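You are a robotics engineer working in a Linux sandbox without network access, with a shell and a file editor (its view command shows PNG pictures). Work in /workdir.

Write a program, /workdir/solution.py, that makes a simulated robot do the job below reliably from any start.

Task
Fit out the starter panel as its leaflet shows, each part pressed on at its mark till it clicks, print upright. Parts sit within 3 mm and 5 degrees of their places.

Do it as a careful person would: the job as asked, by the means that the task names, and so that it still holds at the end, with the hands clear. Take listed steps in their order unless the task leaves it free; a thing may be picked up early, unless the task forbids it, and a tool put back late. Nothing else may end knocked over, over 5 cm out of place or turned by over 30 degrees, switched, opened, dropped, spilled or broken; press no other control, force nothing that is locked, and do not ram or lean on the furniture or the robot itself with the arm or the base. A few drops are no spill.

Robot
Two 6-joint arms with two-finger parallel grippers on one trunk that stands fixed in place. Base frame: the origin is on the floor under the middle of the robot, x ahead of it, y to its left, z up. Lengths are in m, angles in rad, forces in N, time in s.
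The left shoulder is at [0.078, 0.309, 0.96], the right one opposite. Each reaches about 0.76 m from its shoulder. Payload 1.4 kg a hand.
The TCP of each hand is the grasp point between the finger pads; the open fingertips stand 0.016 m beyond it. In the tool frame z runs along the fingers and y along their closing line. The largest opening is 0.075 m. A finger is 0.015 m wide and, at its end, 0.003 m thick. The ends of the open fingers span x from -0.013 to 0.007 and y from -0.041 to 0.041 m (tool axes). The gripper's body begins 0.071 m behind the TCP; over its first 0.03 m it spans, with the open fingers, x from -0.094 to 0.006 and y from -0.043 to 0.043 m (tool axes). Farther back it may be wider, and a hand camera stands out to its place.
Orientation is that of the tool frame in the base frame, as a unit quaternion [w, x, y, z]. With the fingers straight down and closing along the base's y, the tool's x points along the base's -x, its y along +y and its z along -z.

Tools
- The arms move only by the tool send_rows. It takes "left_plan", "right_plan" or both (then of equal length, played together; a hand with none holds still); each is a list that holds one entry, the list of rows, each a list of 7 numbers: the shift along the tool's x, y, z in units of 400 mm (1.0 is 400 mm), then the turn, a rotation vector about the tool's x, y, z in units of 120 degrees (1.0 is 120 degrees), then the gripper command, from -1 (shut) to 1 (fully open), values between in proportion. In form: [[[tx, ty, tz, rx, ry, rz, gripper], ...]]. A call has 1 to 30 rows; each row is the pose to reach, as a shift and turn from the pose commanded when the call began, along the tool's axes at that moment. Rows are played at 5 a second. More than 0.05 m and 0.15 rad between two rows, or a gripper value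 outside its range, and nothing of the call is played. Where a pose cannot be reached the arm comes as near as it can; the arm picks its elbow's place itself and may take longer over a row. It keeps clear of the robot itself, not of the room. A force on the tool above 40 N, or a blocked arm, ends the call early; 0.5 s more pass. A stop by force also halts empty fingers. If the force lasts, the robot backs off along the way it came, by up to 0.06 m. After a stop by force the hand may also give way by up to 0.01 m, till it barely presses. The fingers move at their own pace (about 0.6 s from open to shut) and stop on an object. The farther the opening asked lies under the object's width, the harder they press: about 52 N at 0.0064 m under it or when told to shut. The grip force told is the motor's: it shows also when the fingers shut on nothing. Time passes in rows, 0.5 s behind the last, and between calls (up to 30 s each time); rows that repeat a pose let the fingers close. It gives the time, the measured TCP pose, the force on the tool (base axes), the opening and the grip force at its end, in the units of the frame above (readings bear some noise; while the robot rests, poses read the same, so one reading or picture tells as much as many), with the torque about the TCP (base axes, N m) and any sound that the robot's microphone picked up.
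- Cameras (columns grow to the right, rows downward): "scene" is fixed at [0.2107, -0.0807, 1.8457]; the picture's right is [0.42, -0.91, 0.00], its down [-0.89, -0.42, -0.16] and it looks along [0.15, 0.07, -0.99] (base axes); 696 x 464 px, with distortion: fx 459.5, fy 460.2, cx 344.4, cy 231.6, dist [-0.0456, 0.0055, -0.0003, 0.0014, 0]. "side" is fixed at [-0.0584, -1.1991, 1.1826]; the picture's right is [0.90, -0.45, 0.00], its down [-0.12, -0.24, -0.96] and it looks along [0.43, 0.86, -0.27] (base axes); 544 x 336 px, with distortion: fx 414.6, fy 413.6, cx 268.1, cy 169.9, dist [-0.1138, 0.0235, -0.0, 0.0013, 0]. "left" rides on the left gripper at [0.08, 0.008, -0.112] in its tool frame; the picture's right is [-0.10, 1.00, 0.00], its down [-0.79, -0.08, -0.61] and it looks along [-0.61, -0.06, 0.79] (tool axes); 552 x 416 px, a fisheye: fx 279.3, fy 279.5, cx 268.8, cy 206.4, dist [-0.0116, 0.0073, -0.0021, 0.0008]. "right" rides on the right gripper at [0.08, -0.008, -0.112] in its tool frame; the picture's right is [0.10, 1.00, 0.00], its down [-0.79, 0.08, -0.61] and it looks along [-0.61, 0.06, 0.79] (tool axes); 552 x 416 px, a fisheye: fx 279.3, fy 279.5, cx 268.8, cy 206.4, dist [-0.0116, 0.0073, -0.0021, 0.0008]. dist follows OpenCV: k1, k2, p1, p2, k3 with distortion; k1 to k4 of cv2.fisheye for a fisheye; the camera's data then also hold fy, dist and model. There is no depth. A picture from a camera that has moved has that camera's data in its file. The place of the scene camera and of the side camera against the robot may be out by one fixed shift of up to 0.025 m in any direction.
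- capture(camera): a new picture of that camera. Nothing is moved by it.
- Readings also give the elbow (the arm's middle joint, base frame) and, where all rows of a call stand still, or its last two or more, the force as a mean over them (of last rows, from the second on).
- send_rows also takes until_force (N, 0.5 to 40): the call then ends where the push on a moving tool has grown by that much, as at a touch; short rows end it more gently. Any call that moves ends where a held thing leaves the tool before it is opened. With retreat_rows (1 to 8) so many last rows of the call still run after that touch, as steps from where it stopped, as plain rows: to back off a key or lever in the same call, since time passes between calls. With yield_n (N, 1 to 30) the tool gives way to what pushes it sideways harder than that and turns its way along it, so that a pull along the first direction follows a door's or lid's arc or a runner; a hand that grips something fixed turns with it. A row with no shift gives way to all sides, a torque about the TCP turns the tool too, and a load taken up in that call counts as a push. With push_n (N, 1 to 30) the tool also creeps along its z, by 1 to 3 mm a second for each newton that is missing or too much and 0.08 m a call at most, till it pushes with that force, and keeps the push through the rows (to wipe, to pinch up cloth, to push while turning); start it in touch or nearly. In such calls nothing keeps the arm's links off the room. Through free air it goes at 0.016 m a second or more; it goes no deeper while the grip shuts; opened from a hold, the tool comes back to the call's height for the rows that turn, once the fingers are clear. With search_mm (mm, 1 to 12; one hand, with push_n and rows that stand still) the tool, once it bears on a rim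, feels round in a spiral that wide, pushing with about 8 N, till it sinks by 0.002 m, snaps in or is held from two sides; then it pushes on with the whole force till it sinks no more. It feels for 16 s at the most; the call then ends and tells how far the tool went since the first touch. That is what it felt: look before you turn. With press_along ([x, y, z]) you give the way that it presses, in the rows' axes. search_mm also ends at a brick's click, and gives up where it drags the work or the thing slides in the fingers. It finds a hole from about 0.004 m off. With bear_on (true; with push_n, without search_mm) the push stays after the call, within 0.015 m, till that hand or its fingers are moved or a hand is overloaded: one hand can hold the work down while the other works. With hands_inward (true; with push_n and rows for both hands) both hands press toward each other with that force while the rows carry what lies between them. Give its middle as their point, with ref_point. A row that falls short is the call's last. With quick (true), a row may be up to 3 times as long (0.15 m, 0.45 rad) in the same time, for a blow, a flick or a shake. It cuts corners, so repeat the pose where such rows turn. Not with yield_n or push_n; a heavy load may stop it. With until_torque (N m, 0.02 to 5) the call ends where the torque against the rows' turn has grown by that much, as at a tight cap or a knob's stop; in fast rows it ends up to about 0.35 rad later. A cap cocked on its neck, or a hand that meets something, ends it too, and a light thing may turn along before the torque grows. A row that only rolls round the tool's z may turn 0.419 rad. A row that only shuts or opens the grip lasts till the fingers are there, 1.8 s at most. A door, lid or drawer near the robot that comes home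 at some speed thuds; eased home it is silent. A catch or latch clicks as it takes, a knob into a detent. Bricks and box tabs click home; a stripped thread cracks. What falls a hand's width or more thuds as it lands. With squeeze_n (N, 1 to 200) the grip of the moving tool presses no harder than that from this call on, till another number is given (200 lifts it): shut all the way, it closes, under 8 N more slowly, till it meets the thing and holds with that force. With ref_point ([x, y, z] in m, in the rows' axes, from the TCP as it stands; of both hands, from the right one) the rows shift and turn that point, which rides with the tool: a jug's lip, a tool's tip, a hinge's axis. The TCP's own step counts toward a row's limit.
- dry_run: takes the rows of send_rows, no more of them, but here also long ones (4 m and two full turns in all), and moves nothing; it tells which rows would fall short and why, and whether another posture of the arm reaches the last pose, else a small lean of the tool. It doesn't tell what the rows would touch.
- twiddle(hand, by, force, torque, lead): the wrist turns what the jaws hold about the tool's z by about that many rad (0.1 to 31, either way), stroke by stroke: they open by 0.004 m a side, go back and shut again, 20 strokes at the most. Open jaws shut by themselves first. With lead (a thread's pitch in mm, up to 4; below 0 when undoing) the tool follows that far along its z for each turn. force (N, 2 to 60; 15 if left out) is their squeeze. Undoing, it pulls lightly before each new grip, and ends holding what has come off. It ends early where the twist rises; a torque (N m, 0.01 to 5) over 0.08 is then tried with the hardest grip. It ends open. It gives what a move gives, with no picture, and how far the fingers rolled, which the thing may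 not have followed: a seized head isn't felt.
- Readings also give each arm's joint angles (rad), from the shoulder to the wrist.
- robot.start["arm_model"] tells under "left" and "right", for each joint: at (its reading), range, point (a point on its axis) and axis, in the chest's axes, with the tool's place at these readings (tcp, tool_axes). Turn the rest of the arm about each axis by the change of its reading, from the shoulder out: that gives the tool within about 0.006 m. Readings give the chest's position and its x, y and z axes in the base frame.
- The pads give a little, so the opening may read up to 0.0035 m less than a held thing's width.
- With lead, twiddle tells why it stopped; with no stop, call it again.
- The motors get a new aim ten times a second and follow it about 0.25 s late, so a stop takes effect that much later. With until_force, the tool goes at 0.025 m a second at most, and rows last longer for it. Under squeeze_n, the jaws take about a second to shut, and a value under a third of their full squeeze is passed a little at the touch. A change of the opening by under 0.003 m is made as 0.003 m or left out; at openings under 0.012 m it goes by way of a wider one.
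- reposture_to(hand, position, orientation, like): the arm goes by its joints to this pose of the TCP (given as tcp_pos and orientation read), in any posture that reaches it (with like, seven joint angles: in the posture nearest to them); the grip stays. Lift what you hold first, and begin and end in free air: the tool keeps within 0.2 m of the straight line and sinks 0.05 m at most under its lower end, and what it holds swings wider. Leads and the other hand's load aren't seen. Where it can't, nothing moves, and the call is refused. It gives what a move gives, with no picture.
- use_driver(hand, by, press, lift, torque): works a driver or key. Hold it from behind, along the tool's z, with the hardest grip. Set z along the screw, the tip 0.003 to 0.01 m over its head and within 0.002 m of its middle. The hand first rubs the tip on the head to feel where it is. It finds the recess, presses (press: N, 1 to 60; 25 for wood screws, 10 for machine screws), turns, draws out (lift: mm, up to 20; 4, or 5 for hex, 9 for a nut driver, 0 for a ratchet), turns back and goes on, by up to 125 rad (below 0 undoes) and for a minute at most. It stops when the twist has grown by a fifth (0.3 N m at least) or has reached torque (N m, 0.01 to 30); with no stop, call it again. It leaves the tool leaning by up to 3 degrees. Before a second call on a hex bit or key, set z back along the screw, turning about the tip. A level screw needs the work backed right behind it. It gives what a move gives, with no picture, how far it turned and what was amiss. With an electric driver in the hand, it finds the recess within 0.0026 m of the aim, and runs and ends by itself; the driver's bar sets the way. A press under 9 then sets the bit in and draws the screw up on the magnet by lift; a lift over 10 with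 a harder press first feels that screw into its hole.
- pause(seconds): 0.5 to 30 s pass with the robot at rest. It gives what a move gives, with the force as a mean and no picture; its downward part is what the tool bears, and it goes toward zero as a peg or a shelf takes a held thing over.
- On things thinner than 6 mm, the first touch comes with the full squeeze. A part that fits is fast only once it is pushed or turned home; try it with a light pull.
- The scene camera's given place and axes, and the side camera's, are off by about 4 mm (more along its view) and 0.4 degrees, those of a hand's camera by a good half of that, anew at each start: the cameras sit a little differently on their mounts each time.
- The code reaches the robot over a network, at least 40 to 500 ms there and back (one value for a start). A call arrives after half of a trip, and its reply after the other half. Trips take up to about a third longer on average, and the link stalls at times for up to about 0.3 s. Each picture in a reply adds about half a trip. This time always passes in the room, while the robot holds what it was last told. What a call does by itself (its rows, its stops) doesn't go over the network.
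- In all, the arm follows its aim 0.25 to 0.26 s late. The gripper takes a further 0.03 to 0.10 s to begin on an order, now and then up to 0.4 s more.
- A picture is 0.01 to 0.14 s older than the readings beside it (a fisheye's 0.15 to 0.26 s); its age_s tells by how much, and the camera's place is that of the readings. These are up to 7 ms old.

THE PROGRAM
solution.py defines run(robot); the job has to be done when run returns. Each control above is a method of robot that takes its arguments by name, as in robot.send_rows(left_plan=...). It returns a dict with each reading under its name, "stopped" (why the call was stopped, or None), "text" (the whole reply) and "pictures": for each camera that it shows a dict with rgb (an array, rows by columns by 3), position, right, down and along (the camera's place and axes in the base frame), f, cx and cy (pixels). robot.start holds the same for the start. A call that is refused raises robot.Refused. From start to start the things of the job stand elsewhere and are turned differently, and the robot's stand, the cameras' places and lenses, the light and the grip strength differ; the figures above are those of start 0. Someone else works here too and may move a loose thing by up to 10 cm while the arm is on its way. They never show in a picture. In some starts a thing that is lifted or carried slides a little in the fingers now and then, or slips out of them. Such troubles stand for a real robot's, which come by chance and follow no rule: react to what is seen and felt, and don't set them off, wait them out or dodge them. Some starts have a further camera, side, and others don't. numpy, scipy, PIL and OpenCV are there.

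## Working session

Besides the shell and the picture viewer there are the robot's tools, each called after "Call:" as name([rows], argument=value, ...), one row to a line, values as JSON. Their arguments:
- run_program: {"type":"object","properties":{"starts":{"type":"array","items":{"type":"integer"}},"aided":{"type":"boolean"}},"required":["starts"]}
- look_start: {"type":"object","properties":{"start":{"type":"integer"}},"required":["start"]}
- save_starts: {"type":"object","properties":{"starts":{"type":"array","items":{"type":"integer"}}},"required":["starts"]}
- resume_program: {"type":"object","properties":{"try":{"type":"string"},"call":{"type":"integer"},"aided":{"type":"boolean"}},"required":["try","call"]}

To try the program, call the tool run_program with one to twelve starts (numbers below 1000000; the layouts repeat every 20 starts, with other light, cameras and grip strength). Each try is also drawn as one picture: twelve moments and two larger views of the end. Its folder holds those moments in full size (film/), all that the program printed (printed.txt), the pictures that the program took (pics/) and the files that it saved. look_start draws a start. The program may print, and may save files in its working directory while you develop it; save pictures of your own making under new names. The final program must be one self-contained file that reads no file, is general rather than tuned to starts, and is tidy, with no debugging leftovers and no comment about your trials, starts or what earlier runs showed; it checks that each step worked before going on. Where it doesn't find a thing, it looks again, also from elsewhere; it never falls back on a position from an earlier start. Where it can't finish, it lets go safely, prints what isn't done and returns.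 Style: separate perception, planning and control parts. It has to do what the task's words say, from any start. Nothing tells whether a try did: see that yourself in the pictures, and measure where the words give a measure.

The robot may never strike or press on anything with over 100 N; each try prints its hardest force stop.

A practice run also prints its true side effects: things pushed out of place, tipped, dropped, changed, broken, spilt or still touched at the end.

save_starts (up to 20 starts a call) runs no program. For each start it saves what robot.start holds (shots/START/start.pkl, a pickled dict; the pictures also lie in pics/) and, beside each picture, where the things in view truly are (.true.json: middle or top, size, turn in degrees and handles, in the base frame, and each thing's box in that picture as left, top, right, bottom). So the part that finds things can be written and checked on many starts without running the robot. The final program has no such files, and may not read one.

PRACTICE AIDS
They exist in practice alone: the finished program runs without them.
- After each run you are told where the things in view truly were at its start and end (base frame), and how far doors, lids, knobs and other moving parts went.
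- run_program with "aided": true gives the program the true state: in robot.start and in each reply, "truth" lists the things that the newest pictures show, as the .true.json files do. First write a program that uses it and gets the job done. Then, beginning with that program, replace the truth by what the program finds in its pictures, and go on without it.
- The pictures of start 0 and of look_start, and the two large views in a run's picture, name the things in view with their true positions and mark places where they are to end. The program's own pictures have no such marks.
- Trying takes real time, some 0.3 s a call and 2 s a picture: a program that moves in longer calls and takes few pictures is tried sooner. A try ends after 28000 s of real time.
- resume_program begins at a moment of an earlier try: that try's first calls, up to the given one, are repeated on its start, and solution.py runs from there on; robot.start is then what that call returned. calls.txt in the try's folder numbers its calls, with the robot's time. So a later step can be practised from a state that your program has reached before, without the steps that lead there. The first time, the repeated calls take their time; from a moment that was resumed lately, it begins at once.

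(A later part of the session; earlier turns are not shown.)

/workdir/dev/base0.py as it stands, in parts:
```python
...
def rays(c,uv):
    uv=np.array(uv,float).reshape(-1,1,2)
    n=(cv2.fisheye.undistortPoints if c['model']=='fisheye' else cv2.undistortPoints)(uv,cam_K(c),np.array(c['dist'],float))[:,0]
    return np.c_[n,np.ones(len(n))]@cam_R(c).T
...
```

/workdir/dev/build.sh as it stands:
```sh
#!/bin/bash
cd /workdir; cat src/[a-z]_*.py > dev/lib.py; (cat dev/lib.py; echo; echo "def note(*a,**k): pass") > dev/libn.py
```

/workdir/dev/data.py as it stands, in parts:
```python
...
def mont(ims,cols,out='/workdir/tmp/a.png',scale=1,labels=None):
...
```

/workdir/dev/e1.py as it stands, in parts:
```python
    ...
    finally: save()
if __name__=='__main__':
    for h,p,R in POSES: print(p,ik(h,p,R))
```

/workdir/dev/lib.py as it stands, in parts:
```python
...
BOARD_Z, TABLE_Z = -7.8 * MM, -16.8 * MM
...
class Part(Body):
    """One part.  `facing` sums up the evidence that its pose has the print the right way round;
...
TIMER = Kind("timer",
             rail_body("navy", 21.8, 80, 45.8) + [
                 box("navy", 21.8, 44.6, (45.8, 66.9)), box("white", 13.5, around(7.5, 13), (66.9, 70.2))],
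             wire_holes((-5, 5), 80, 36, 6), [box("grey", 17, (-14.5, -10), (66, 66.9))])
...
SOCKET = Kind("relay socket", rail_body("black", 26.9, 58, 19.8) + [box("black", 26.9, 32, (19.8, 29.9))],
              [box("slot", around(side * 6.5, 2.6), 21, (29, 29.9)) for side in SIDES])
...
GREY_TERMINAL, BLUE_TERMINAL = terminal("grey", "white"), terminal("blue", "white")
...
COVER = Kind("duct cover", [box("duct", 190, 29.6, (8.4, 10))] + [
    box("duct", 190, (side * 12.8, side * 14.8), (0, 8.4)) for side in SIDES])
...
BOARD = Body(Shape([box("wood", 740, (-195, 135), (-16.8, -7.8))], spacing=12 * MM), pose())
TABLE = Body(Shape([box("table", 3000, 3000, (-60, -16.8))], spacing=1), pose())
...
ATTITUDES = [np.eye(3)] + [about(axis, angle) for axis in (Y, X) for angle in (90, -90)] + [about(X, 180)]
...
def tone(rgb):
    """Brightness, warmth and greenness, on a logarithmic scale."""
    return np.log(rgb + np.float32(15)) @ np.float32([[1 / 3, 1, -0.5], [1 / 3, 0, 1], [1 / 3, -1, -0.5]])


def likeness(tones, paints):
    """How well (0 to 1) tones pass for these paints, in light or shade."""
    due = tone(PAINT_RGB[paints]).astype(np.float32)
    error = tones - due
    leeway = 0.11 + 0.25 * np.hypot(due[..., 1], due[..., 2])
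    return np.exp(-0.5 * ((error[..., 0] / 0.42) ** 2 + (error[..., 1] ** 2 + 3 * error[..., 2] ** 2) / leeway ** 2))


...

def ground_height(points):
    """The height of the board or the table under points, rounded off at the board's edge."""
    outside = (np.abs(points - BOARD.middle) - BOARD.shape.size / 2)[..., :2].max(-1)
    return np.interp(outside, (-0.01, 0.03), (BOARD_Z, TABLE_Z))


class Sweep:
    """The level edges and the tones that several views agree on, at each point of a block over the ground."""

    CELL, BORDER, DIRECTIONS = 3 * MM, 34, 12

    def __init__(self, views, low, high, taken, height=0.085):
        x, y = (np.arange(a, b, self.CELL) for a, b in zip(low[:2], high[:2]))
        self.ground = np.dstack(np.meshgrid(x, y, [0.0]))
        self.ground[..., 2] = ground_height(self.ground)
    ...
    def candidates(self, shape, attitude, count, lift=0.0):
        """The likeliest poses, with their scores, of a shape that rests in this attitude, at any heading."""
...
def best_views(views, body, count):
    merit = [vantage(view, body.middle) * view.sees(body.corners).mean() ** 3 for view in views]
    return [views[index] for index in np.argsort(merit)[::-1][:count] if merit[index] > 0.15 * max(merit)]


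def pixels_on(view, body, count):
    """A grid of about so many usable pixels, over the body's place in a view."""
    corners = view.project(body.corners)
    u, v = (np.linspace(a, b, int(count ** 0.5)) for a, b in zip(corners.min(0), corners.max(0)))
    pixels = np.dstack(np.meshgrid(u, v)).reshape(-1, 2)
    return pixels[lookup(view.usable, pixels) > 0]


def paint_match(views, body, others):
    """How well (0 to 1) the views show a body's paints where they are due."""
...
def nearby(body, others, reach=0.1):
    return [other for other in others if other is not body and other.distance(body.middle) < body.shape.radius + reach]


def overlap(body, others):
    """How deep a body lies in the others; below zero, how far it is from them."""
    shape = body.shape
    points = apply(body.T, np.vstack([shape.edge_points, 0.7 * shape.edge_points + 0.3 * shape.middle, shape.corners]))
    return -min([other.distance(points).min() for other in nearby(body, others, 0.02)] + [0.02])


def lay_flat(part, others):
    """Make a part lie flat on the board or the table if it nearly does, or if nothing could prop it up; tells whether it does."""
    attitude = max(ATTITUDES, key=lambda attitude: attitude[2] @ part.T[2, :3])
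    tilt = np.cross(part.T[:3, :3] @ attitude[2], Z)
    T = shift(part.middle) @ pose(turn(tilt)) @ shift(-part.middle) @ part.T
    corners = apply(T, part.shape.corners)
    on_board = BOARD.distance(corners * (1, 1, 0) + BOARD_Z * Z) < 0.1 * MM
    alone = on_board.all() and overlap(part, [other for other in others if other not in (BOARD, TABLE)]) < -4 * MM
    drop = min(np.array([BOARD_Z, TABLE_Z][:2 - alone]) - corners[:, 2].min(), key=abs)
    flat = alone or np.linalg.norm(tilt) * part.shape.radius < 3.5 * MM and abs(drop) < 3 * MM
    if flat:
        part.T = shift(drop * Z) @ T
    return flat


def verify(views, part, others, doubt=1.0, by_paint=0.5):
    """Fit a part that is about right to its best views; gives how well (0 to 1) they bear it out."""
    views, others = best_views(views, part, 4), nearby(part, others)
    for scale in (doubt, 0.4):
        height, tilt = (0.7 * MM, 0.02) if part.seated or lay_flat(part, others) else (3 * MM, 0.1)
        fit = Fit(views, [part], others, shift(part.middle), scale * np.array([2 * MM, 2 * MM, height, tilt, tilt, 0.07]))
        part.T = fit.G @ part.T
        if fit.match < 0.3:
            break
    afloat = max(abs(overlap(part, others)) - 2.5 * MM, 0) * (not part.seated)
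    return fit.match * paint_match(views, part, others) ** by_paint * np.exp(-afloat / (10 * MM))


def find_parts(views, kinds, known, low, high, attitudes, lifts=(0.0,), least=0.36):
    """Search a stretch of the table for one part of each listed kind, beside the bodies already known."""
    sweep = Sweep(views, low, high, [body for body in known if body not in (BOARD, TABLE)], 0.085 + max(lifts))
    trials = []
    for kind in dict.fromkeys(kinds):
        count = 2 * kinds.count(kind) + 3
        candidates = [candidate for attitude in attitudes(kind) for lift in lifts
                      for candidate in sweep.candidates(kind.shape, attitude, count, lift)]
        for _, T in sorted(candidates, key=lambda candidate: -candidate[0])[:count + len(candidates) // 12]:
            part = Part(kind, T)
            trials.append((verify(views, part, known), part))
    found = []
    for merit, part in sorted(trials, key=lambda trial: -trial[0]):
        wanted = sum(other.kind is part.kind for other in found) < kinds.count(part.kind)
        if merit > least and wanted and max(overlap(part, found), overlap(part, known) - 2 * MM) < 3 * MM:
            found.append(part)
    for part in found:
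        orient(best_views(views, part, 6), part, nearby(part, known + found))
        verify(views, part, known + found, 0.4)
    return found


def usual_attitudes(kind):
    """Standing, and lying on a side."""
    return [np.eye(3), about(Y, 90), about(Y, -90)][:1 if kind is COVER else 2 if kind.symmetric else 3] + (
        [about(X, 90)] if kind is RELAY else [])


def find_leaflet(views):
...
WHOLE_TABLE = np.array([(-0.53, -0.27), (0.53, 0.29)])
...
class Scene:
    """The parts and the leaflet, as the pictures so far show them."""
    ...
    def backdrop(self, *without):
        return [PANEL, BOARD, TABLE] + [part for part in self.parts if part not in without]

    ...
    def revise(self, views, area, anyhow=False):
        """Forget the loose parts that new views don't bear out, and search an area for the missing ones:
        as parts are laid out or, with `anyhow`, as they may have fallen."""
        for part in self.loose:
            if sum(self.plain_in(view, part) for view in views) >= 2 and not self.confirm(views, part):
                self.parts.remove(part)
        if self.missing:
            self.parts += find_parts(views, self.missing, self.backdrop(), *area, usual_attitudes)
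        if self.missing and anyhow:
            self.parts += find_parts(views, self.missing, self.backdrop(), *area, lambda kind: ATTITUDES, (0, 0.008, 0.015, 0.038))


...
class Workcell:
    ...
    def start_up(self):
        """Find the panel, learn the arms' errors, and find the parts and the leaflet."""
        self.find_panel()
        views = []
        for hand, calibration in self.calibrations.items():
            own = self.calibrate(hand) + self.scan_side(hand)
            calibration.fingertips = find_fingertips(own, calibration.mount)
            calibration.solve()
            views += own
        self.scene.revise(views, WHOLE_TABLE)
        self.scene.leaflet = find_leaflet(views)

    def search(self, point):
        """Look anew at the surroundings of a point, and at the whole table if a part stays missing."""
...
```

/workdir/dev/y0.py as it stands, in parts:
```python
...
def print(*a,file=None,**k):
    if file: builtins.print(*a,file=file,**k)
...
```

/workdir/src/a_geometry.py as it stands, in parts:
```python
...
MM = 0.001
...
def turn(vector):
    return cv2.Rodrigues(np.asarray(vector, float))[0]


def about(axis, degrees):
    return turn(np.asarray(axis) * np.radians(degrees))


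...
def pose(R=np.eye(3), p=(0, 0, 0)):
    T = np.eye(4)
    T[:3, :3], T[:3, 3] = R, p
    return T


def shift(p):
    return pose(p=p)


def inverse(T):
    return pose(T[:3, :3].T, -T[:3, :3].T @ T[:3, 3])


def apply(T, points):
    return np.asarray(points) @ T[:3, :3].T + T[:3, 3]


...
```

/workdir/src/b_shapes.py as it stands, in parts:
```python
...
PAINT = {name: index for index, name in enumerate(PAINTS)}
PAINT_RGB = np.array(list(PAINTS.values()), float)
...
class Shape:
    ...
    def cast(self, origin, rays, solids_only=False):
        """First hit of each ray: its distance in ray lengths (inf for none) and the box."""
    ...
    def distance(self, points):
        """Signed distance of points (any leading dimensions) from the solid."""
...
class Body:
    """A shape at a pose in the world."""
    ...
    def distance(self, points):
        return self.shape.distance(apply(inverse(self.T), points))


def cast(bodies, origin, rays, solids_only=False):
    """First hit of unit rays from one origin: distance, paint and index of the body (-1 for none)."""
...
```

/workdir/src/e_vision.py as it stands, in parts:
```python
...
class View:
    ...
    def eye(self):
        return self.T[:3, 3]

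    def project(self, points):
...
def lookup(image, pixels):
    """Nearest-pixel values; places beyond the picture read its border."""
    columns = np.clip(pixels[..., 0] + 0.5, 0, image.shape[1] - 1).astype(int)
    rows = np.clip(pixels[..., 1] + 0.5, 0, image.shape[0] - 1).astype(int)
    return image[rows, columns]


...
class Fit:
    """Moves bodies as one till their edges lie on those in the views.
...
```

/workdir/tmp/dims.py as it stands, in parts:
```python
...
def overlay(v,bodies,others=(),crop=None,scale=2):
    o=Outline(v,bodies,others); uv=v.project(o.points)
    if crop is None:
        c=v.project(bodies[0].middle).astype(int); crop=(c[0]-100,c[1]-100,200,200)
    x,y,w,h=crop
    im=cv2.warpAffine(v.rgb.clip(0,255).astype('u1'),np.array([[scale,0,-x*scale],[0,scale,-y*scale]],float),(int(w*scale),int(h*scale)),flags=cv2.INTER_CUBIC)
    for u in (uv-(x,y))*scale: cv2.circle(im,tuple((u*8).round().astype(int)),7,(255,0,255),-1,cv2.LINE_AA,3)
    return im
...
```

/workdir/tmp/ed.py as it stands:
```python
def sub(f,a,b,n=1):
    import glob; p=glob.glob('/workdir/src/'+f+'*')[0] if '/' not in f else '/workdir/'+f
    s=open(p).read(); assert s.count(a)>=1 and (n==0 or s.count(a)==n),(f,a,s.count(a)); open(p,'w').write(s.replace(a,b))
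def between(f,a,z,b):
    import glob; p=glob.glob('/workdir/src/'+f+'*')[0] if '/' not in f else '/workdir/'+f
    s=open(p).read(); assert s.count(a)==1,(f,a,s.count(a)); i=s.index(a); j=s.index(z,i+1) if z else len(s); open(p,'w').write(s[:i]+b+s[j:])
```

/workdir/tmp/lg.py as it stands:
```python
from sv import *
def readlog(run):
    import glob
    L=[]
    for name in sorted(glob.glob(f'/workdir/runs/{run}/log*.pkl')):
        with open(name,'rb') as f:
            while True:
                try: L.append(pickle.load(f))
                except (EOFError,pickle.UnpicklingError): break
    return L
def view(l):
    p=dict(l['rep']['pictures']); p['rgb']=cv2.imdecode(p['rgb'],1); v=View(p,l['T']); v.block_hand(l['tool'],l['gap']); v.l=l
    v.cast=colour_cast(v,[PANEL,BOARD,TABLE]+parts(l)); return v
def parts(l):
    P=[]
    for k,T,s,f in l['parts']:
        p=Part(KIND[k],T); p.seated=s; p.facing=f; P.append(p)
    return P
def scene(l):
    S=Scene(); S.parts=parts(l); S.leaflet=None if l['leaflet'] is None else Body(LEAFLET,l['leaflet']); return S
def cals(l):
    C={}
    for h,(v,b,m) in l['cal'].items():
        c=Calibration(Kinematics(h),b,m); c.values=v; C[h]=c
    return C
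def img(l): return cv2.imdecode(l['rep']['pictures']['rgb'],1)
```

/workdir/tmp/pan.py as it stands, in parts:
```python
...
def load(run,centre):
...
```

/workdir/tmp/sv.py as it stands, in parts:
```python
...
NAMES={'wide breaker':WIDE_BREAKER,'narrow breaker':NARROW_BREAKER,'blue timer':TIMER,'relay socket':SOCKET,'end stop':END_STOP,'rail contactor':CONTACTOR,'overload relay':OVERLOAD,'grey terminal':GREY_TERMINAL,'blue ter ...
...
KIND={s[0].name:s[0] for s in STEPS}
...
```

View /workdir/tmp/a.png

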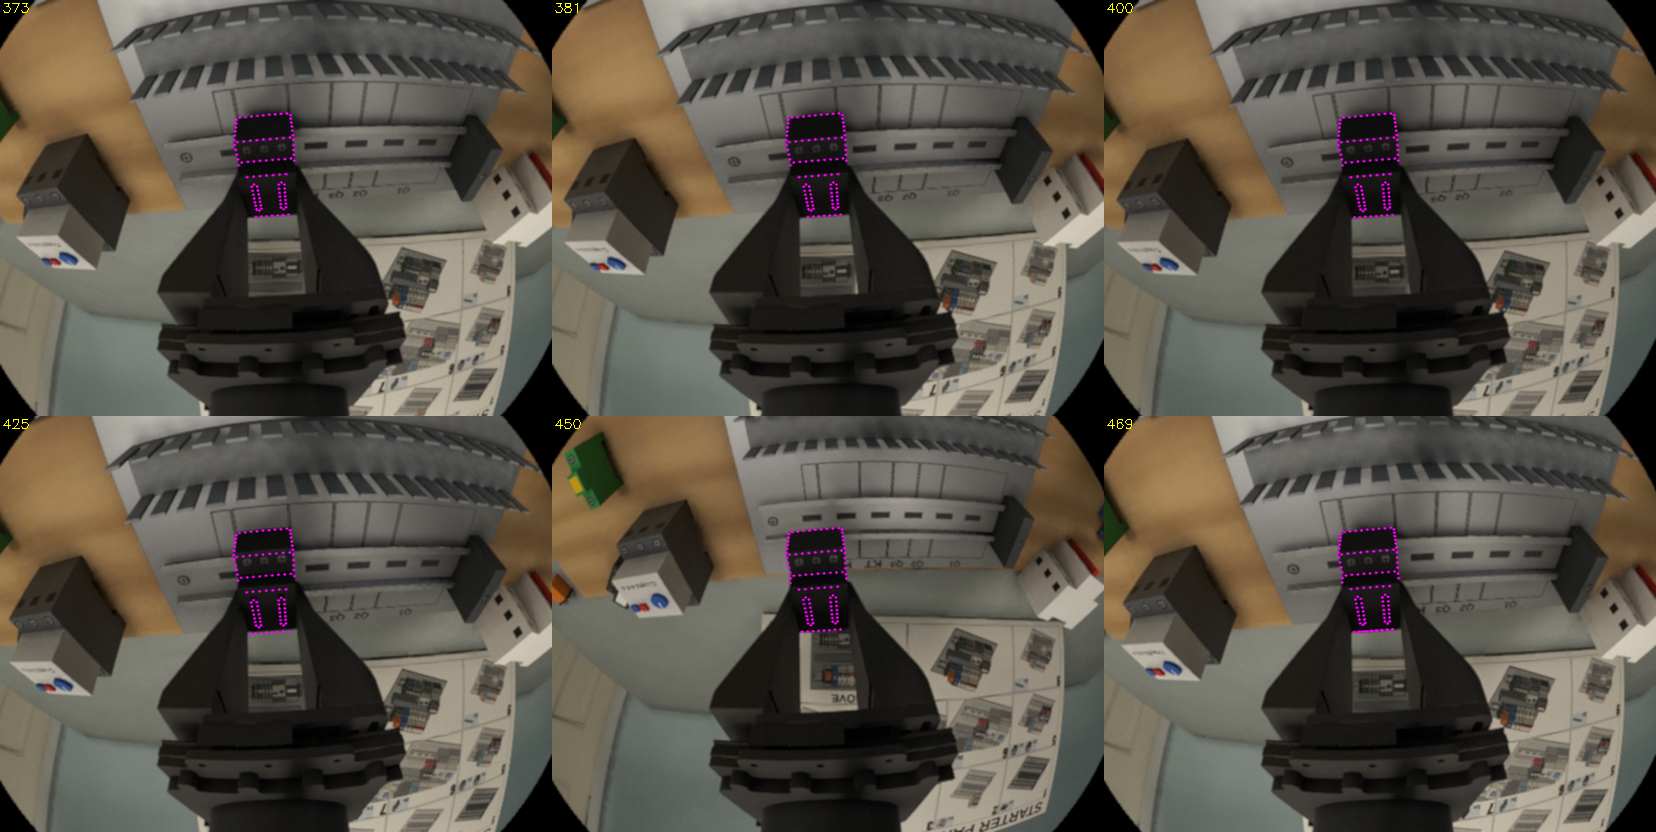

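```bash
cd /workdir/tmp; mkdir -p su; cat > f1.py <<'E'
# cache start-up views + truth
from lg import *
import glob
for run in sys.argv[1:]:
    run=os.path.basename(run); L=readlog(run)
    if len(L)<80: continue
    k=next(i for i,l in enumerate(L) if 'T' in l and l['parts'])
    S=[{x:l[x] for x in ('n','T','tool','gap','parts','leaflet','load','cal')}|{'rep':{'pictures':l['rep']['pictures']}} for l in L[:k] if 'T' in l]
    tr=L[0]['rep']['truth']; c=[t for t in tr if t['name']=='rail contactor'][0]['centre']; W=pose(about(Z,-90),(c[0]+.055,c[1]-.185,.7368))
    T=[(NAMES[t['name']].name,apply(inverse(W),t['centre']),t.get('tilt',0),t.get('yaw')) for t in tr if t['name'] in NAMES]
    pickle.dump((S,T),open('su/%s.pkl'%run,'wb')); print(run,len(S),len(T),[(n[:8],*(c*1000).round().astype(int).tolist(),t) for n,c,t,y in T if 2<t<88 or t>92])
E
python f1.py ../runs/01[345]_*
```

```text
013_start20 28 16 [('wide bre', -197, 155, 15, 101), ('end stop', 379, -52, -5, 95)]
013_start4 28 16 [('blue ter', 375, -107, -3, 109)]
014_start41 28 16 [('timer', -385, 2, 1, 84), ('blue ter', 385, -36, -5, 81)]
014_start42 28 16 [('wide bre', -163, 159, 15, 96)]
014_start44 28 16 [('blue ter', 375, -107, -3, 109)]
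014_start45 28 16 [('timer', -403, -11, -1, 81), ('blue ter', 379, -76, -4, 86), ('contact ', 384, 23, 5, 13)]
014_start46 28 16 [('wide bre', -204, 140, 18, 79), ('timer', -409, 16, -2, 94), ('orange r', 379, -3, 0, 80)]
014_start47 28 16 [('wide bre', -289, 164, 15, 87), ('blue ter', 388, -52, -5, 81)]
015_start42 28 16 [('wide bre', -163, 159, 15, 96)]
015_start44 28 16 [('blue ter', 375, -107, -3, 109)]
015_start45 28 16 [('timer', -403, -11, -1, 81), ('blue ter', 379, -76, -4, 86), ('contact ', 384, 23, 5, 13)]
015_start46 28 16 [('wide bre', -204, 140, 18, 79), ('timer', -409, 16, -2, 94), ('orange r', 379, -3, 0, 80)]
015_start48 28 16 [('relay so', -410, -172, 3, 11)]
015_start49 28 16 [('overload', 397, 80, 11, 97), ('grey ter', 380, -83, -4, 102), ('contact ', 380, 1, 6, 15)]
015_start50 28 16 [('wide bre', -193, 153, 16, 97), ('timer', -382, 62, 1, 83), ('blue ter', 384, -25, -5, 78)]
015_start51 28 16 [('timer', -381, 67, 1, 78), ('grey ter', 378, -58, -4, 109)]
015_start52 28 16 [('wide bre', -250, 164, 15, 80)]
015_start53 28 16 [('wide bre', -255, 161, 14, 100), ('relay so', -387, -119, 2, 25), ('green te', 385, -18, -5, 103)]
```

```bash
cd /workdir/tmp; rm su/015_start4[2456].pkl; cat > f2.py <<'E'
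from lg import *
import glob,libn
np.set_printoptions(precision=0)
def report(S,T,V):
    o=[]; used=set(); worst=0; least=1
    for n,c,t,y in T:
        P=[p for p in S.parts if p.kind.name==n and np.linalg.norm(p.middle-c)<.015]
        if not P: o.append('MISS %s%s t%d'%(n,c*1000,t)); continue
        p=P[0]; used.add(p); tilt=np.degrees(np.arccos(np.clip(p.T[2,2],-1,1))); e=np.linalg.norm(p.middle-c)*1000
        m=verify(V,copy.copy(p),S.backdrop(p),.4)
        if abs(tilt-t)>4 or e>6 or m<.5: o.append('off %s e%.0f t%d/%d m%.2f'%(n,e,tilt,t,m))
    o+=['FALSE %s%s m%.2f'%(p.kind.name,p.middle*1000,verify(V,copy.copy(p),S.backdrop(p),.4)) for p in S.parts if p not in used and p.kind is not COVER]
    return o+['nocover']*(not any(p.kind is COVER for p in S.parts))
if __name__=='__main__':
  for f in sorted(glob.glob('su/*.pkl')):
    if sys.argv[1:] and f.split('start')[1][:-4] not in sys.argv[1:]: continue
    L,T=pickle.load(open(f,'rb')); V=[view(l) for l in L]; S=Scene(); t0=time.time()
    S.revise(V,WHOLE_TABLE); print(f[3:-4],'%.0fs'%(time.time()-t0),*report(S,T,V),sep=' | ',flush=True)
    if S.missing: t0=time.time(); S.revise(V,WHOLE_TABLE,True); print('    anyhow %.0fs'%(time.time()-t0),*report(S,T,V),sep=' | ',flush=True)
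E
(python f2.py 20 4 41 42 44 45 46 > f2a.txt &  python f2.py 47 48 49 50 51 52 53 > f2b.txt; wait); cat f2a.txt f2b.txt
```

```text
013_start20 | 12s | off wide breaker e7 t90/101 m0.37 | off timer e0 t0/0 m0.47 | off overload relay e1 t0/0 m0.49
013_start4 | 11s | off timer e6 t90/92 m0.43 | off blue terminal e2 t95/109 m0.38
014_start41 | 11s | MISS timer[-385.    2.    1.] t84 | off blue terminal e6 t89/81 m0.41
    anyhow 15s
014_start42 | 11s | MISS wide breaker[-163.  159.   15.] t96 | off timer e0 t0/0 m0.42 | off blue terminal e0 t0/0 m0.46
    anyhow 15s | off timer e0 t0/0 m0.42 | off blue terminal e0 t0/0 m0.46
014_start44 | 12s | off timer e6 t90/92 m0.43
014_start45 | 11s | off timer e6 t89/81 m0.47
014_start46 | 12s | off timer e5 t90/94 m0.41 | off green terminal e0 t0/0 m0.42
014_start47 | 11s | off timer e6 t90/92 m0.42 | MISS blue terminal[388. -52.  -5.] t81
    anyhow 13s
015_start48 | 11s | MISS wide breaker[-224.  112.   15.] t91 | MISS narrow breaker[-354.   19.   29.] t0 | MISS narrow breaker[-354. -101.   29.] t0 | MISS timer[-297.   19.   27.] t0 | MISS relay socket[-410. -172.    3.] t11 | MISS end stop[ -44. -203.   -3.] t90 | MISS contactor[-185.  -55.   14.] t90 | MISS overload relay[393.  31.   5.] t90 | MISS grey terminal[129. -49.  -2.] t90 | MISS grey terminal[236. -56.  13.] t0 | MISS grey terminal[ 236. -197.   -2.] t90 | MISS blue terminal[286. -56.  13.] t0 | MISS green terminal[186. -56.  13.] t0 | MISS end stop[ 142. -189.   -3.] t90 | MISS orange relay[296.  34.  12.] t0 | MISS contact block[146.  61.   8.] t0 | FALSE grey terminal[158.  -4.  -2.] m0.76 | FALSE grey terminal[ 265. -151.   -2.] m0.75 | FALSE contactor[-156.   -9.   15.] m0.73 | FALSE overload relay[423.  76.   6.] m0.68 | FALSE wide breaker[-195.  158.   16.] m0.68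 | FALSE narrow breaker[-325.  -55.   29.] m0.67 | FALSE end stop[ 171. -143.   -3.] m0.65 | FALSE narrow breaker[-325.   65.   29.] m0.65 | FALSE contact block[175. 107.   9.] m0.61 | FALSE end stop[ -15. -157.   -3.] m0.63 | FALSE relay socket[-381. -126.    3.] m0.61 | FALSE grey terminal[265. -10.  13.] m0.59 | FALSE blue terminal[315. -10.  14.] m0.43 | FALSE timer[-268.   65.   27.] m0.43 | FALSE green terminal[215. -10.  14.] m0.42 | FALSE orange relay[325.  81.  13.] m0.40
015_start49 | 11s | off timer e6 t90/89 m0.39 | off orange relay e0 t89/90 m0.41
015_start50 | 11s | MISS wide breaker[-193.  153.   16.] t97
    anyhow 14s
015_start51 | 12s | MISS grey terminal[378. -58.  -4.] t109 | off green terminal e0 t0/0 m0.40 | FALSE grey terminal[-155. -145.   -2.] m0.40
015_start52 | 11s | off wide breaker e6 t90/80 m0.38 | off timer e0 t0/0 m0.46 | off blue terminal e0 t0/0 m0.43 | off green terminal e0 t0/0 m0.39
015_start53 | 11s | MISS relay socket[-387. -119.    2.] t25 | MISS green terminal[385. -18.  -5.] t103 | off orange relay e1 t90/90 m0.44
    anyhow 15s | MISS relay socket[-387. -119.    2.] t25 | off green terminal e1 t103/103 m0.49 | off orange relay e1 t90/90 m0.44
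```

```bash
cd /workdir/tmp; cat > f3.py <<'E'
# ground-truth-ish poses per start-up, and tones by paint
from lg import *
import glob
np.set_printoptions(precision=2)
R={}
for f in sorted(glob.glob('su/*.pkl'))[int(sys.argv[1])::2]:
    L,T=pickle.load(open(f,'rb')); V=[view(l) for l in L]; S=Scene(); S.revise(V,WHOLE_TABLE,True)
    if '48' in f and T[0][1][0]<-.21:
        T=[(n,c+(.029,.046,0),t,y) for n,c,t,y in T]; pickle.dump((L,T),open(f,'wb'))
    out=[]
    for p in S.parts:
        good=p.kind is COVER or any(n==p.kind.name and np.linalg.norm(p.middle-c)<.015 for n,c,t,y in T)
        vs=best_views(V,p,4); oth=nearby(p,S.backdrop(p)); m=Fit(vs,[p],oth,shift(p.middle),np.full(6,1e-4)).match; tones={}
        for v in vs:
            px=pixels_on(v,p,300)
            if not len(px): continue
            _,pa,ow=cast([p]+oth,v.eye,v.rays(px)); t=tone(lookup(v.rgb,px))-v.cast
            for k in set(pa[ow==0]): tones.setdefault(k,[]).append(t[(ow==0)&(pa==k)])
        out.append((p.kind.name,p.T,good,m,paint_match(vs,p,oth),overlap(p,oth),{k:np.vstack(x) for k,x in tones.items()}))
    R[f]=out
pickle.dump(R,open('f3_%s.pkl'%sys.argv[1],'wb'))
E
(python f3.py 0 & python f3.py 1; wait); cat > f4.py <<'E'
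from lg import *
R=pickle.load(open('f3_0.pkl','rb'))|pickle.load(open('f3_1.pkl','rb')); A=[r for o in R.values() for r in o]
for k in KIND:
    B=[r for r in A if r[0]==k and r[2]]; print('%-15s'%k,'match',np.percentile([r[3] for r in B],[0,10,50]),'paint',np.percentile([r[4] for r in B],[0,10,50]))
print([(r[0],r[3],r[4]) for r in A if not r[2]])
for n,i in PAINT.items():
    B=[r[6][i] for r in A if r[2] and i in r[6] and len(r[6][i])>30]
    if not B: continue
    M=np.array([np.median(b,0) for b in B]); print('%-7s'%n,len(B),'due',tone(PAINT_RGB[i]),'seen',M.mean(0),'between',M.std(0),'within',np.mean([b.std(0) for b in B],0))
E
python f4.py
```

```text
wide breaker    match [0.47 0.59 0.82] paint [0.66 0.7  0.76]
narrow breaker  match [0.7  0.76 0.82] paint [0.63 0.63 0.69]
timer           match [0.52 0.57 0.69] paint [0.31 0.34 0.76]
relay socket    match [0.73 0.74 0.79] paint [0.47 0.49 0.62]
end stop        match [0.73 0.74 0.82] paint [0.39 0.5  0.66]
contactor       match [0.77 0.77 0.8 ] paint [0.68 0.7  0.77]
overload relay  match [0.58 0.68 0.79] paint [0.66 0.67 0.71]
grey terminal   match [0.68 0.72 0.81] paint [0.52 0.58 0.78]
blue terminal   match [0.58 0.63 0.79] paint [0.3  0.32 0.66]
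green terminal  match [0.68 0.73 0.81] paint [0.3  0.3  0.61]
contact block   match [0.62 0.7  0.79] paint [0.56 0.6  0.67]
orange relay    match [0.6  0.64 0.8 ] paint [0.28 0.44 0.58]
duct cover      match [0.81 0.87 0.92] paint [0.81 0.82 0.86]
[('grey terminal', np.float64(0.4597228723838437), np.float64(0.7275056866503571))]
duct    14 due [4.94 0.16 0.02] seen [4.95 0.17 0.03] between [0.06 0.01 0.  ] within [0.2  0.07 0.01]
white   79 due [5.26 0.25 0.04] seen [5.23 0.24 0.04] between [0.16 0.04 0.  ] within [0.23 0.06 0.01]
light   28 due [5.17 0.24 0.03] seen [5.21 0.23 0.04] between [0.11 0.01 0.  ] within [0.25 0.06 0.01]
grey    41 due [5.01 0.2  0.02] seen [4.91 0.22 0.03] between [0.16 0.04 0.  ] within [0.28 0.1  0.01]
slate   14 due [4.5  0.22 0.03] seen [4.52 0.24 0.02] between [0.18 0.04 0.  ] within [0.3  0.1  0.01]
black   107 due [4.19 0.21 0.02] seen [4.2  0.28 0.03] between [0.17 0.11 0.01] within [0.3  0.13 0.02]
navy    14 due [ 4.53 -0.54  0.04] seen [ 4.47 -0.45  0.04] between [0.13 0.16 0.02] within [0.25 0.16 0.02]
blue    36 due [ 4.58 -0.61 -0.07] seen [ 4.71 -0.46 -0.05] between [0.15 0.17 0.01] within [0.22 0.23 0.03]
green   14 due [4.6  0.08 0.52] seen [4.5  0.13 0.49] between [0.16 0.11 0.08] within [0.27 0.17 0.11]
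orange  14 due [4.55 1.6  0.18] seen [4.65 1.54 0.18] between [0.15 0.28 0.08] within [0.22 0.38 0.11]
red     2 due [ 4.45  1.1  -0.31] seen [ 4.61  1.15 -0.36] between [0.07 0.08 0.03] within [0.21 0.2  0.09]
yellow  4 due [4.95 1.04 0.37] seen [4.95 1.01 0.35] between [0.11 0.11 0.02] within [0.21 0.25 0.06]
slot    9 due [3.26 0.08 0.  ] seen [3.54 0.23 0.01] between [0.19 0.03 0.01] within [0.32 0.06 0.03]
unknown 13 due [4.79 0.08 0.  ] seen [4.78 0.21 0.03] between [0.2  0.04 0.  ] within [0.31 0.05 0.01]
```

```bash
cd /workdir/tmp; cat > f5.py <<'E'
from lg import *
np.set_printoptions(precision=1)
R=pickle.load(open('f3_0.pkl','rb'))|pickle.load(open('f3_1.pkl','rb'))
ims=[];lab=[]
for f,o in sorted(R.items()):
    L,T=pickle.load(open(f,'rb'))
    for r in o:
        if r[0]=='timer':
            p=Part(TIMER,r[1]); t=[t for t in T if t[0]=='timer'][0]; print(f,p.middle*1000,t[1]*1000,t[2],apply(inverse(p.T),t[1])*1000,'%.2f'%r[3])
def show(f,c):
    L,T=pickle.load(open(f,'rb')); V=[view(l) for l in L]; b=Body(SOCKET.shape,shift(np.array(c)*MM-SOCKET.shape.middle))
    for v in best_views(V,b,2):
        u=v.project(b.middle).astype(int); ims.append(cv2.resize(np.pad(v.rgb.astype('u1'),((80,80),(80,80),(0,0)))[u[1]:u[1]+160,u[0]:u[0]+160],None,fx=2,fy=2,interpolation=cv2.INTER_CUBIC)); lab.append(f[-6:-4])
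show('su/015_start48.pkl',(-381,-126,3)); show('su/015_start53.pkl',(-387,-119,2)); show('su/015_start51.pkl',(378,-58,-4)); show('su/015_start51.pkl',(-155,-145,-2)); show('su/015_start50.pkl',(-193,153,16))
mont(ims,5,labels=lab)
E
python f5.py
```

```text
su/013_start20.pkl [-268.3   65.1   27.4] [-268.    65.    27.2] 0 [ 0.3 -0.1 34.9] 0.70
su/013_start4.pkl [-402.2   45.7   -5.7] [-400.    43.    -0.8] 92 [ 4.9  1.4 32. ] 0.59
su/014_start41.pkl [-385.2    2.     1.5] [-385.     2.     1.2] 84 [-0.3  0.1 35.2] 0.78
su/014_start42.pkl [-268.1   65.    27.4] [-268.    65.    27.2] 0 [ 0.1 -0.  34.9] 0.75
su/014_start44.pkl [-402.2   45.6   -5.6] [-400.    44.    -0.8] 92 [ 4.8  1.7 33. ] 0.57
su/014_start45.pkl [-405.   -10.    -5.9] [-403.   -11.    -0.8] 81 [ 5.1  0.1 37.3] 0.59
su/014_start46.pkl [-411.8   16.9   -5.9] [-409.    16.    -1.8] 94 [ 4.1 -2.6 33.7] 0.59
su/014_start47.pkl [-402.1   24.    -5.7] [-400.    22.    -0.8] 92 [ 4.9  1.5 32.6] 0.60
su/015_start48.pkl [-268.1   65.    27.4] [-268.    65.    27.2] 0 [ 0.1 -0.  34.9] 0.77
su/015_start49.pkl [-392.1  105.    -5.7] [-391.   107.     0.2] 89 [ 5.9 -1.2 33.2] 0.52
su/015_start50.pkl [-382.4   62.6    2. ] [-382.    62.     1.2] 83 [-0.9  0.6 35. ] 0.74
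su/015_start51.pkl [-381.3   67.2    1.3] [-381.    67.     1.2] 78 [-0.1  0.2 35.4] 0.73
su/015_start52.pkl [-268.4   65.2   27.2] [-268.    65.    27.2] 0 [ 0.4 -0.2 35.1] 0.72
su/015_start53.pkl [-402.7   66.3   -5.7] [-401.    64.    -0.8] 90 [ 4.9  1.7 32.8] 0.68
```

View /workdir/tmp/a.png

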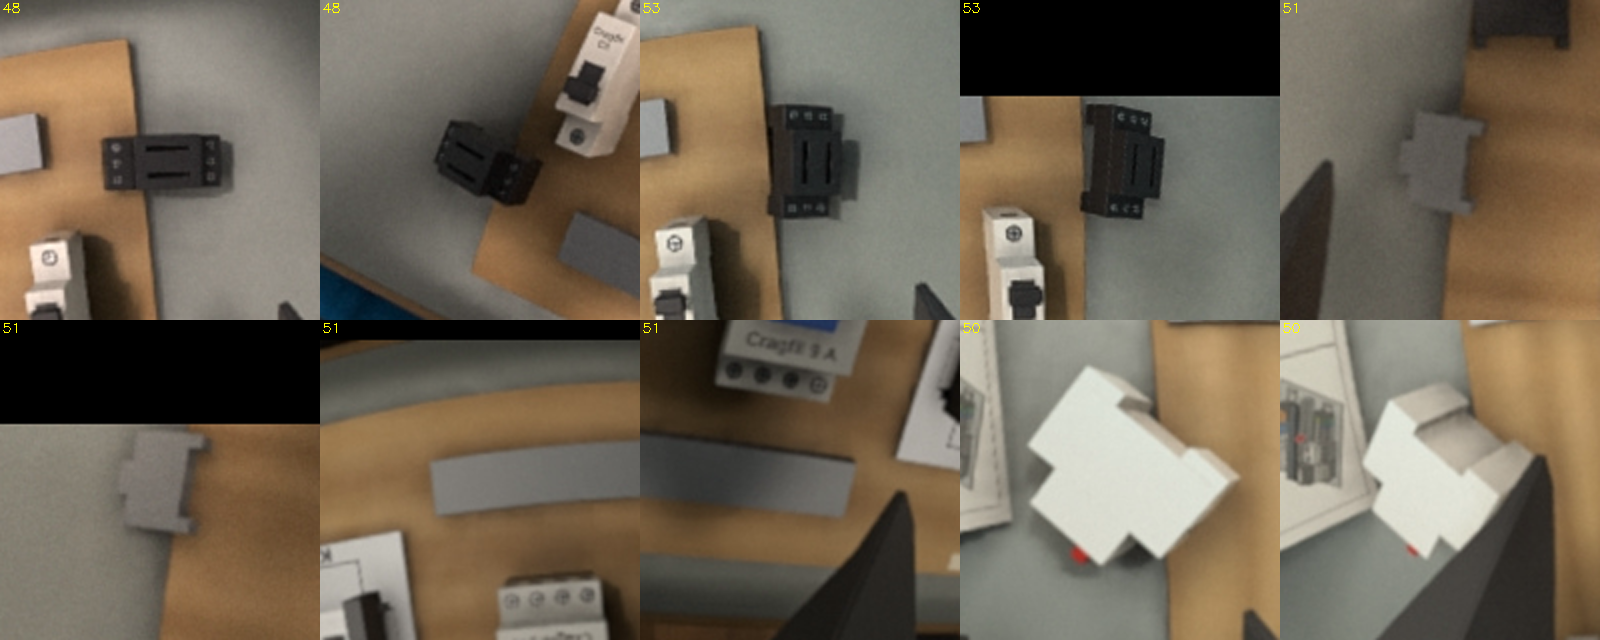

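```bash
cd /workdir/tmp; cat > /tmp/x.py <<'E'
from ed import *
sub('g_f','''    leeway = 0.11 + 0.25 * np.hypot(due[..., 1], due[..., 2])
''','''    leeway = 0.16 + 0.27 * np.hypot(due[..., 1] - 0.22, 1.7 * due[..., 2])
''')
between('g_f','def ground_height','class Sweep','''def overhang(points):
    """How far points lie beyond the board's edges, along x and along y."""
    return (np.abs(points - BOARD.middle) - BOARD.shape.size / 2)[..., :2]


def ground_height(points):
    """The height of the board or the table under points, rounded off at the board's edge."""
    return np.interp(overhang(points).max(-1), (-0.005, 0.045), (BOARD_Z, TABLE_Z))


''')
between('g_f','def overlap(body','def find_parts','''def overlap(body, others):
    """How deep a body lies in the others; below zero, how far it is from them."""
    shape, distances = body.shape, [0.02]
    points = apply(body.T, np.vstack([shape.edge_points, 0.7 * shape.edge_points + 0.3 * shape.middle, shape.corners]))
    for other in nearby(body, others, 0.02):
        distances += [other.distance(points).min(), body.distance(apply(other.T, other.shape.edge_points)).min()]
    return -min(distances)


def rests(part, others):
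    """The poses like a part's own in which it may be at rest, and whether each is level: on the board,
    on the table, leaning on the board's edge, or as it is if something else may prop it up."""
    shape = part.shape
    up = max(ATTITUDES, key=lambda attitude: attitude[2] @ part.T[2, :3])[2]
    top = apply(part.T, shape.middle + up * shape.size / 2)
    upright = turn(np.cross(part.T[:3, :3] @ up, Z))

    def stood(R, height):
        T = pose(R @ upright, top) @ shift(-top) @ part.T
        return shift((height - apply(T, shape.corners)[:, 2].min()) * Z) @ T

    def from_board(T):
        return BOARD.distance(apply(T, shape.edge_points)).min()

    beyond = overhang(part.middle)
    outward = np.eye(3)[beyond.argmax()] * np.sign(part.middle - BOARD.middle)
    on_board, on_table = stood(np.eye(3), BOARD_Z), stood(np.eye(3), TABLE_Z)
    found = [(on_board, True)] * int(beyond.max() < 7 * MM) + [(on_table, True)] * int(from_board(on_table) > -3 * MM)
    if -7 * MM < beyond.max() < shape.radius:
        leans = [stood(about(np.cross(Z, outward), degrees), TABLE_Z) for degrees in range(28, 3, -2)]
        leaning = min(leans, key=lambda T: max(abs(from_board(T)), MM))
        found += [(leaning, False)] * int(from_board(leaning) < 4 * MM)
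    level = any(level and np.abs(apply(T, shape.corners) - part.corners).max() < 4 * MM for T, level in found)
    if not found or not level and overlap(part, [other for other in others if other not in (BOARD, TABLE)]) > -4 * MM:
        found.append((part.T, False))
    return found


def verify(views, part, others, doubt=1.0, by_paint=0.5):
    """Fit a part that is about right to its best views; gives how well (0 to 1) they bear it out."""
    views, others, results = best_views(views, part, 4), nearby(part, others), []
    for T, level in [(part.T, True)] if part.seated else rests(part, others):
        body = Body(part.shape, T)
        height, tilt = (0.5 * MM, 0.012) if level else (2.5 * MM, 0.08)
        for scale in (doubt, 0.4):
            fit = Fit(views, [body], others, shift(body.middle), np.array([2 * MM * scale] * 2 + [height, tilt, tilt, 0.07 * scale]))
            body.T, height, tilt = fit.G @ body.T, 0.4 * height, 0.4 * tilt
            if fit.match < 0.3:
                break
        afloat = max(abs(overlap(body, others)) - 2.5 * MM, 0) * (not part.seated)
        merit = fit.match * paint_match(views, body, others) ** by_paint * np.exp(-afloat / (10 * MM))
        results.append((merit - 0.03 * (not level), body.T))
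    merit, part.T = max(results, key=lambda result: result[0])
    return merit


''')
E
python /tmp/x.py 2>&1 || (cp /tmp/x.py x.py; python x.py); cd ..; bash dev/build.sh; cd tmp; sed -i 's/e>6 or m<.5/e>3 or m<.55/' f2.py; (python f2.py 20 4 41 42 44 45 46 > f2a.txt &  python f2.py 47 48 49 50 51 52 53 > f2b.txt; wait); cat f2a.txt f2b.txt
```

```text
Traceback (most recent call last):
  File "/tmp/x.py", line 1, in <module>
    from ed import *
ModuleNotFoundError: No module named 'ed'
013_start20 | 14s | off timer e0 t0/0 m0.53 | off overload relay e1 t0/0 m0.50
013_start4 | 12s
014_start41 | 12s | off end stop e1 t0/0 m0.54
014_start42 | 11s | off timer e0 t0/0 m0.51 | off relay socket e0 t0/0 m0.52 | off grey terminal e1 t0/0 m0.53 | off blue terminal e0 t0/0 m0.53
014_start44 | 11s
014_start45 | 11s | off end stop e1 t0/0 m0.55
014_start46 | 12s | off end stop e1 t0/0 m0.52 | off green terminal e0 t0/0 m0.50 | off end stop e1 t0/0 m0.54
014_start47 | 13s
015_start48 | 13s | off timer e0 t0/0 m0.51 | off blue terminal e1 t0/0 m0.53 | off green terminal e1 t0/0 m0.51 | off orange relay e1 t0/0 m0.42
015_start49 | 12s | off orange relay e0 t89/90 m0.42
015_start50 | 11s | off grey terminal e1 t0/0 m0.52
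015_start51 | 12s | off overload relay e0 t0/0 m0.55 | MISS grey terminal[378. -58.  -4.] t109 | off green terminal e1 t0/0 m0.49 | off end stop e1 t0/0 m0.55 | off orange relay e1 t90/90 m0.53 | FALSE grey terminal[-155. -145.   -3.] m0.41
015_start52 | 12s | off timer e0 t0/0 m0.53 | off blue terminal e1 t0/0 m0.51 | off green terminal e1 t0/0 m0.48
015_start53 | 11s | off orange relay e1 t90/90 m0.45 | off contact block e1 t0/0 m0.52
```

```bash
cd /workdir/tmp; cat > x.py <<'E'
from ed import *
between('g_f','def overlap(body','def rests','''def overlap(body, others):
    """How deep a body lies in the others; below zero, how far it is from them."""
    shape = body.shape
    points = apply(body.T, np.vstack([shape.edge_points, 0.7 * shape.edge_points + 0.3 * shape.middle, shape.corners]))
    return -min([other.distance(points).min() for other in nearby(body, others, 0.02)] + [0.02])


def clash(part, other):
    """Whether two parts can't both be where they are thought to be."""
    inside = np.abs(apply(inverse(other.T), part.middle) - other.shape.middle) < other.shape.size / 2 - 2 * MM
    return overlap(part, [other]) > 4 * MM or other.kind is COVER and inside.all()


''')
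sub('g_f','''        if merit > least and wanted and max(overlap(part, found), overlap(part, known) - 2 * MM) < 3 * MM:
''','''        if merit > least and wanted and not any(clash(part, other) for other in known + found if isinstance(other, Part)):
''')
E
python x.py; cd ..; bash dev/build.sh; cd tmp; cat > f6.py <<'E'
from lg import *
np.set_printoptions(precision=0)
L,T=pickle.load(open('su/015_start51.pkl','rb')); V=[view(l) for l in L]; S=Scene(); S.revise(V,WHOLE_TABLE); print([k.name for k in S.missing])
known=S.backdrop(); sw=Sweep(V,*WHOLE_TABLE,[b for b in known if b not in (BOARD,TABLE)]); k=GREY_TERMINAL
for a in usual_attitudes(k):
    for s,T_ in sw.candidates(k.shape,a,8):
        p=Part(k,T_); m0=p.middle*1000; m=verify(V,p,known); print('%.2f'%s,m0,'%.2f'%m,p.middle*1000,np.degrees(np.arccos(p.T[2,2])).round())
p=Part(k,pose(about(Y,109),np.array([378,-58,-4])*MM)@shift(-k.shape.middle)); print(verify(V,p,known),p.middle*1000,np.degrees(np.arccos(p.T[2,2])),paint_match(best_views(V,p,4),p,known))
mont([overlay(v,[p],known,None,3) for v in best_views(V,p,4)],4)
E
python f6.py
```

```text
['grey terminal']
0.32 [ 40. 183.   4.] 0.25 [ 39. 183.   4.] 0.0
0.31 [ 43. 183.   4.] 0.25 [ 44. 183.   4.] 0.0
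0.31 [-281.  258.    4.] 0.31 [-281.  262.    4.] 1.0
0.31 [-281.  255.    4.] 0.31 [-281.  262.    4.] 1.0
0.28 [-35. -18.  13.] 0.22 [-37. -19.  13.] 0.0
0.28 [-125.  219.    4.] 0.21 [-125.  218.    4.] 0.0
0.28 [ -8. -18.  13.] 0.22 [ -9. -19.  13.] 0.0
0.28 [-56. -18.  13.] 0.21 [-58. -19.  13.] 0.0
0.29 [-272.  252.  -11.] 0.24 [-273.  254.  -11.] 90.0
0.28 [379. -57.  -4.] 0.60 [378. -58.  -4.] 109.0
0.26 [-263.  243.  -11.] 0.24 [-263.  243.  -11.] 90.0
0.26 [-272.  252.  -11.] 0.28 [-272.  254.  -11.] 90.0
0.24 [-263.  246.  -11.] 0.32 [-262.  250.  -11.] 90.0
0.23 [-326. -216.   -7.] 0.07 [-327. -220.  -12.] 91.0
0.23 [ 52. 222. -11.] 0.36 [ 50. 217. -11.] 90.0
0.23 [ 43. 216. -11.] 0.33 [ 44. 217. -11.] 90.0
0.5995444053936665 [378. -58.  -4.] 108.48820313740187 0.8452838718994624
```

View /workdir/tmp/a.png

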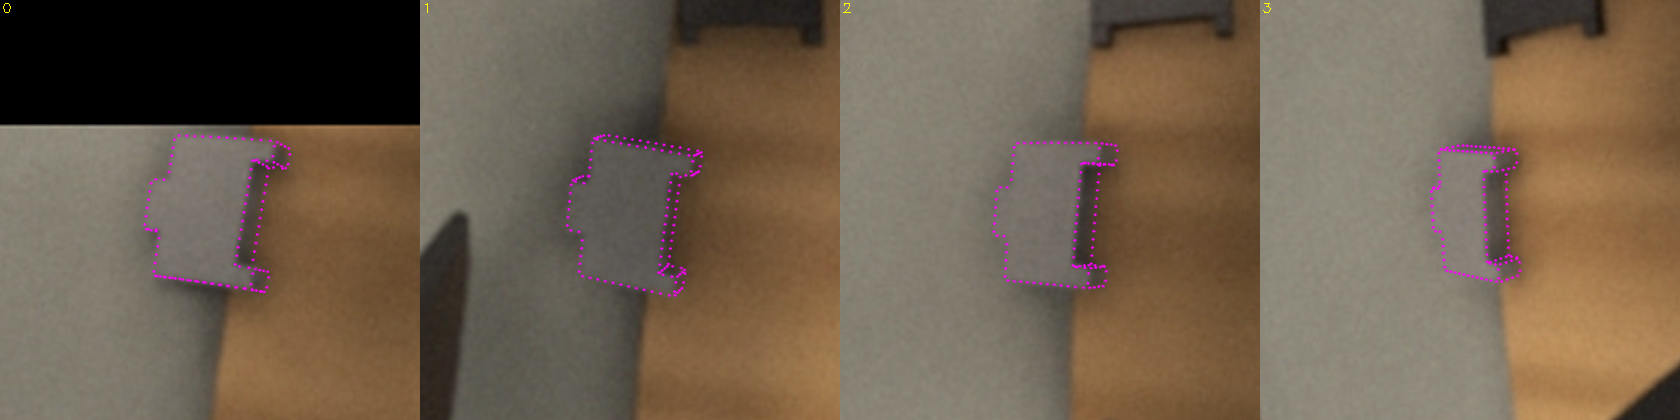

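```bash
cd /workdir/tmp; cat > x.py <<'E'
from ed import *
sub('g_f','doubt=1.0, by_paint=0.5):','doubt=1.0, by_paint=0.3):')
between('g_f','def find_parts','    found = []\n    for merit','''def find_parts(views, kinds, known, low, high, attitudes, lifts=(0.0,), least=0.47):
    """Search a stretch of the table for one part of each listed kind, beside the bodies already known."""
    sweep = Sweep(views, low, high, [body for body in known if body not in (BOARD, TABLE)], 0.085 + max(lifts))
    trials = []
    for kind in dict.fromkeys(kinds):
        count = 2 * kinds.count(kind) + 2 + 30 // len(kinds)
        candidates = [candidate for attitude in attitudes(kind) for lift in lifts
                      for candidate in sweep.candidates(kind.shape, attitude, min(count, 16), lift)]
        for _, T in sorted(candidates, key=lambda candidate: -candidate[0])[:count + len(candidates) // 12]:
            part = Part(kind, T)
            trials.append((verify(views, part, known), part))
''')
between('g_s','        if self.missing:\n            self.parts +=',None,'''        searches = [(usual_attitudes,)] * 2 + [(lambda kind: ATTITUDES, (0, 0.008, 0.015, 0.038))] * anyhow
        for search in searches:
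            if self.missing:
                self.parts += find_parts(views, self.missing, self.backdrop() + [self.leaflet] * bool(self.leaflet), *area, *search)
''')
sub('l_','''        self.scene.revise(views, WHOLE_TABLE)
        self.scene.leaflet = find_leaflet(views)
''','''        self.scene.leaflet = find_leaflet(views)
        self.scene.revise(views, WHOLE_TABLE, True)
''')
sub('tmp/f2.py','S=Scene(); t0','S=Scene(); S.leaflet=find_leaflet(V); t0')
E
python x.py; cd ..; bash dev/build.sh; cd tmp; sed -i 's/e>3 or m<.55/e>3 or m<.58/' f2.py; (python f2.py 20 4 41 42 44 45 46 > f2a.txt &  python f2.py 47 48 49 50 51 52 53 > f2b.txt; wait); cat f2a.txt f2b.txt
```

```text
013_start20 | 14s | off overload relay e1 t0/0 m0.54
013_start4 | 12s
014_start41 | 13s
014_start42 | 13s
014_start44 | 13s
014_start45 | 13s
014_start46 | 13s
014_start47 | 12s
015_start48 | 13s | off orange relay e1 t0/0 m0.49
015_start49 | 12s | off orange relay e0 t89/90 m0.54
015_start50 | 12s
015_start51 | 19s | off green terminal e1 t0/0 m0.56
015_start52 | 14s | off green terminal e1 t0/0 m0.56
015_start53 | 14s | off orange relay e1 t90/90 m0.51 | off contact block e1 t0/0 m0.56
```

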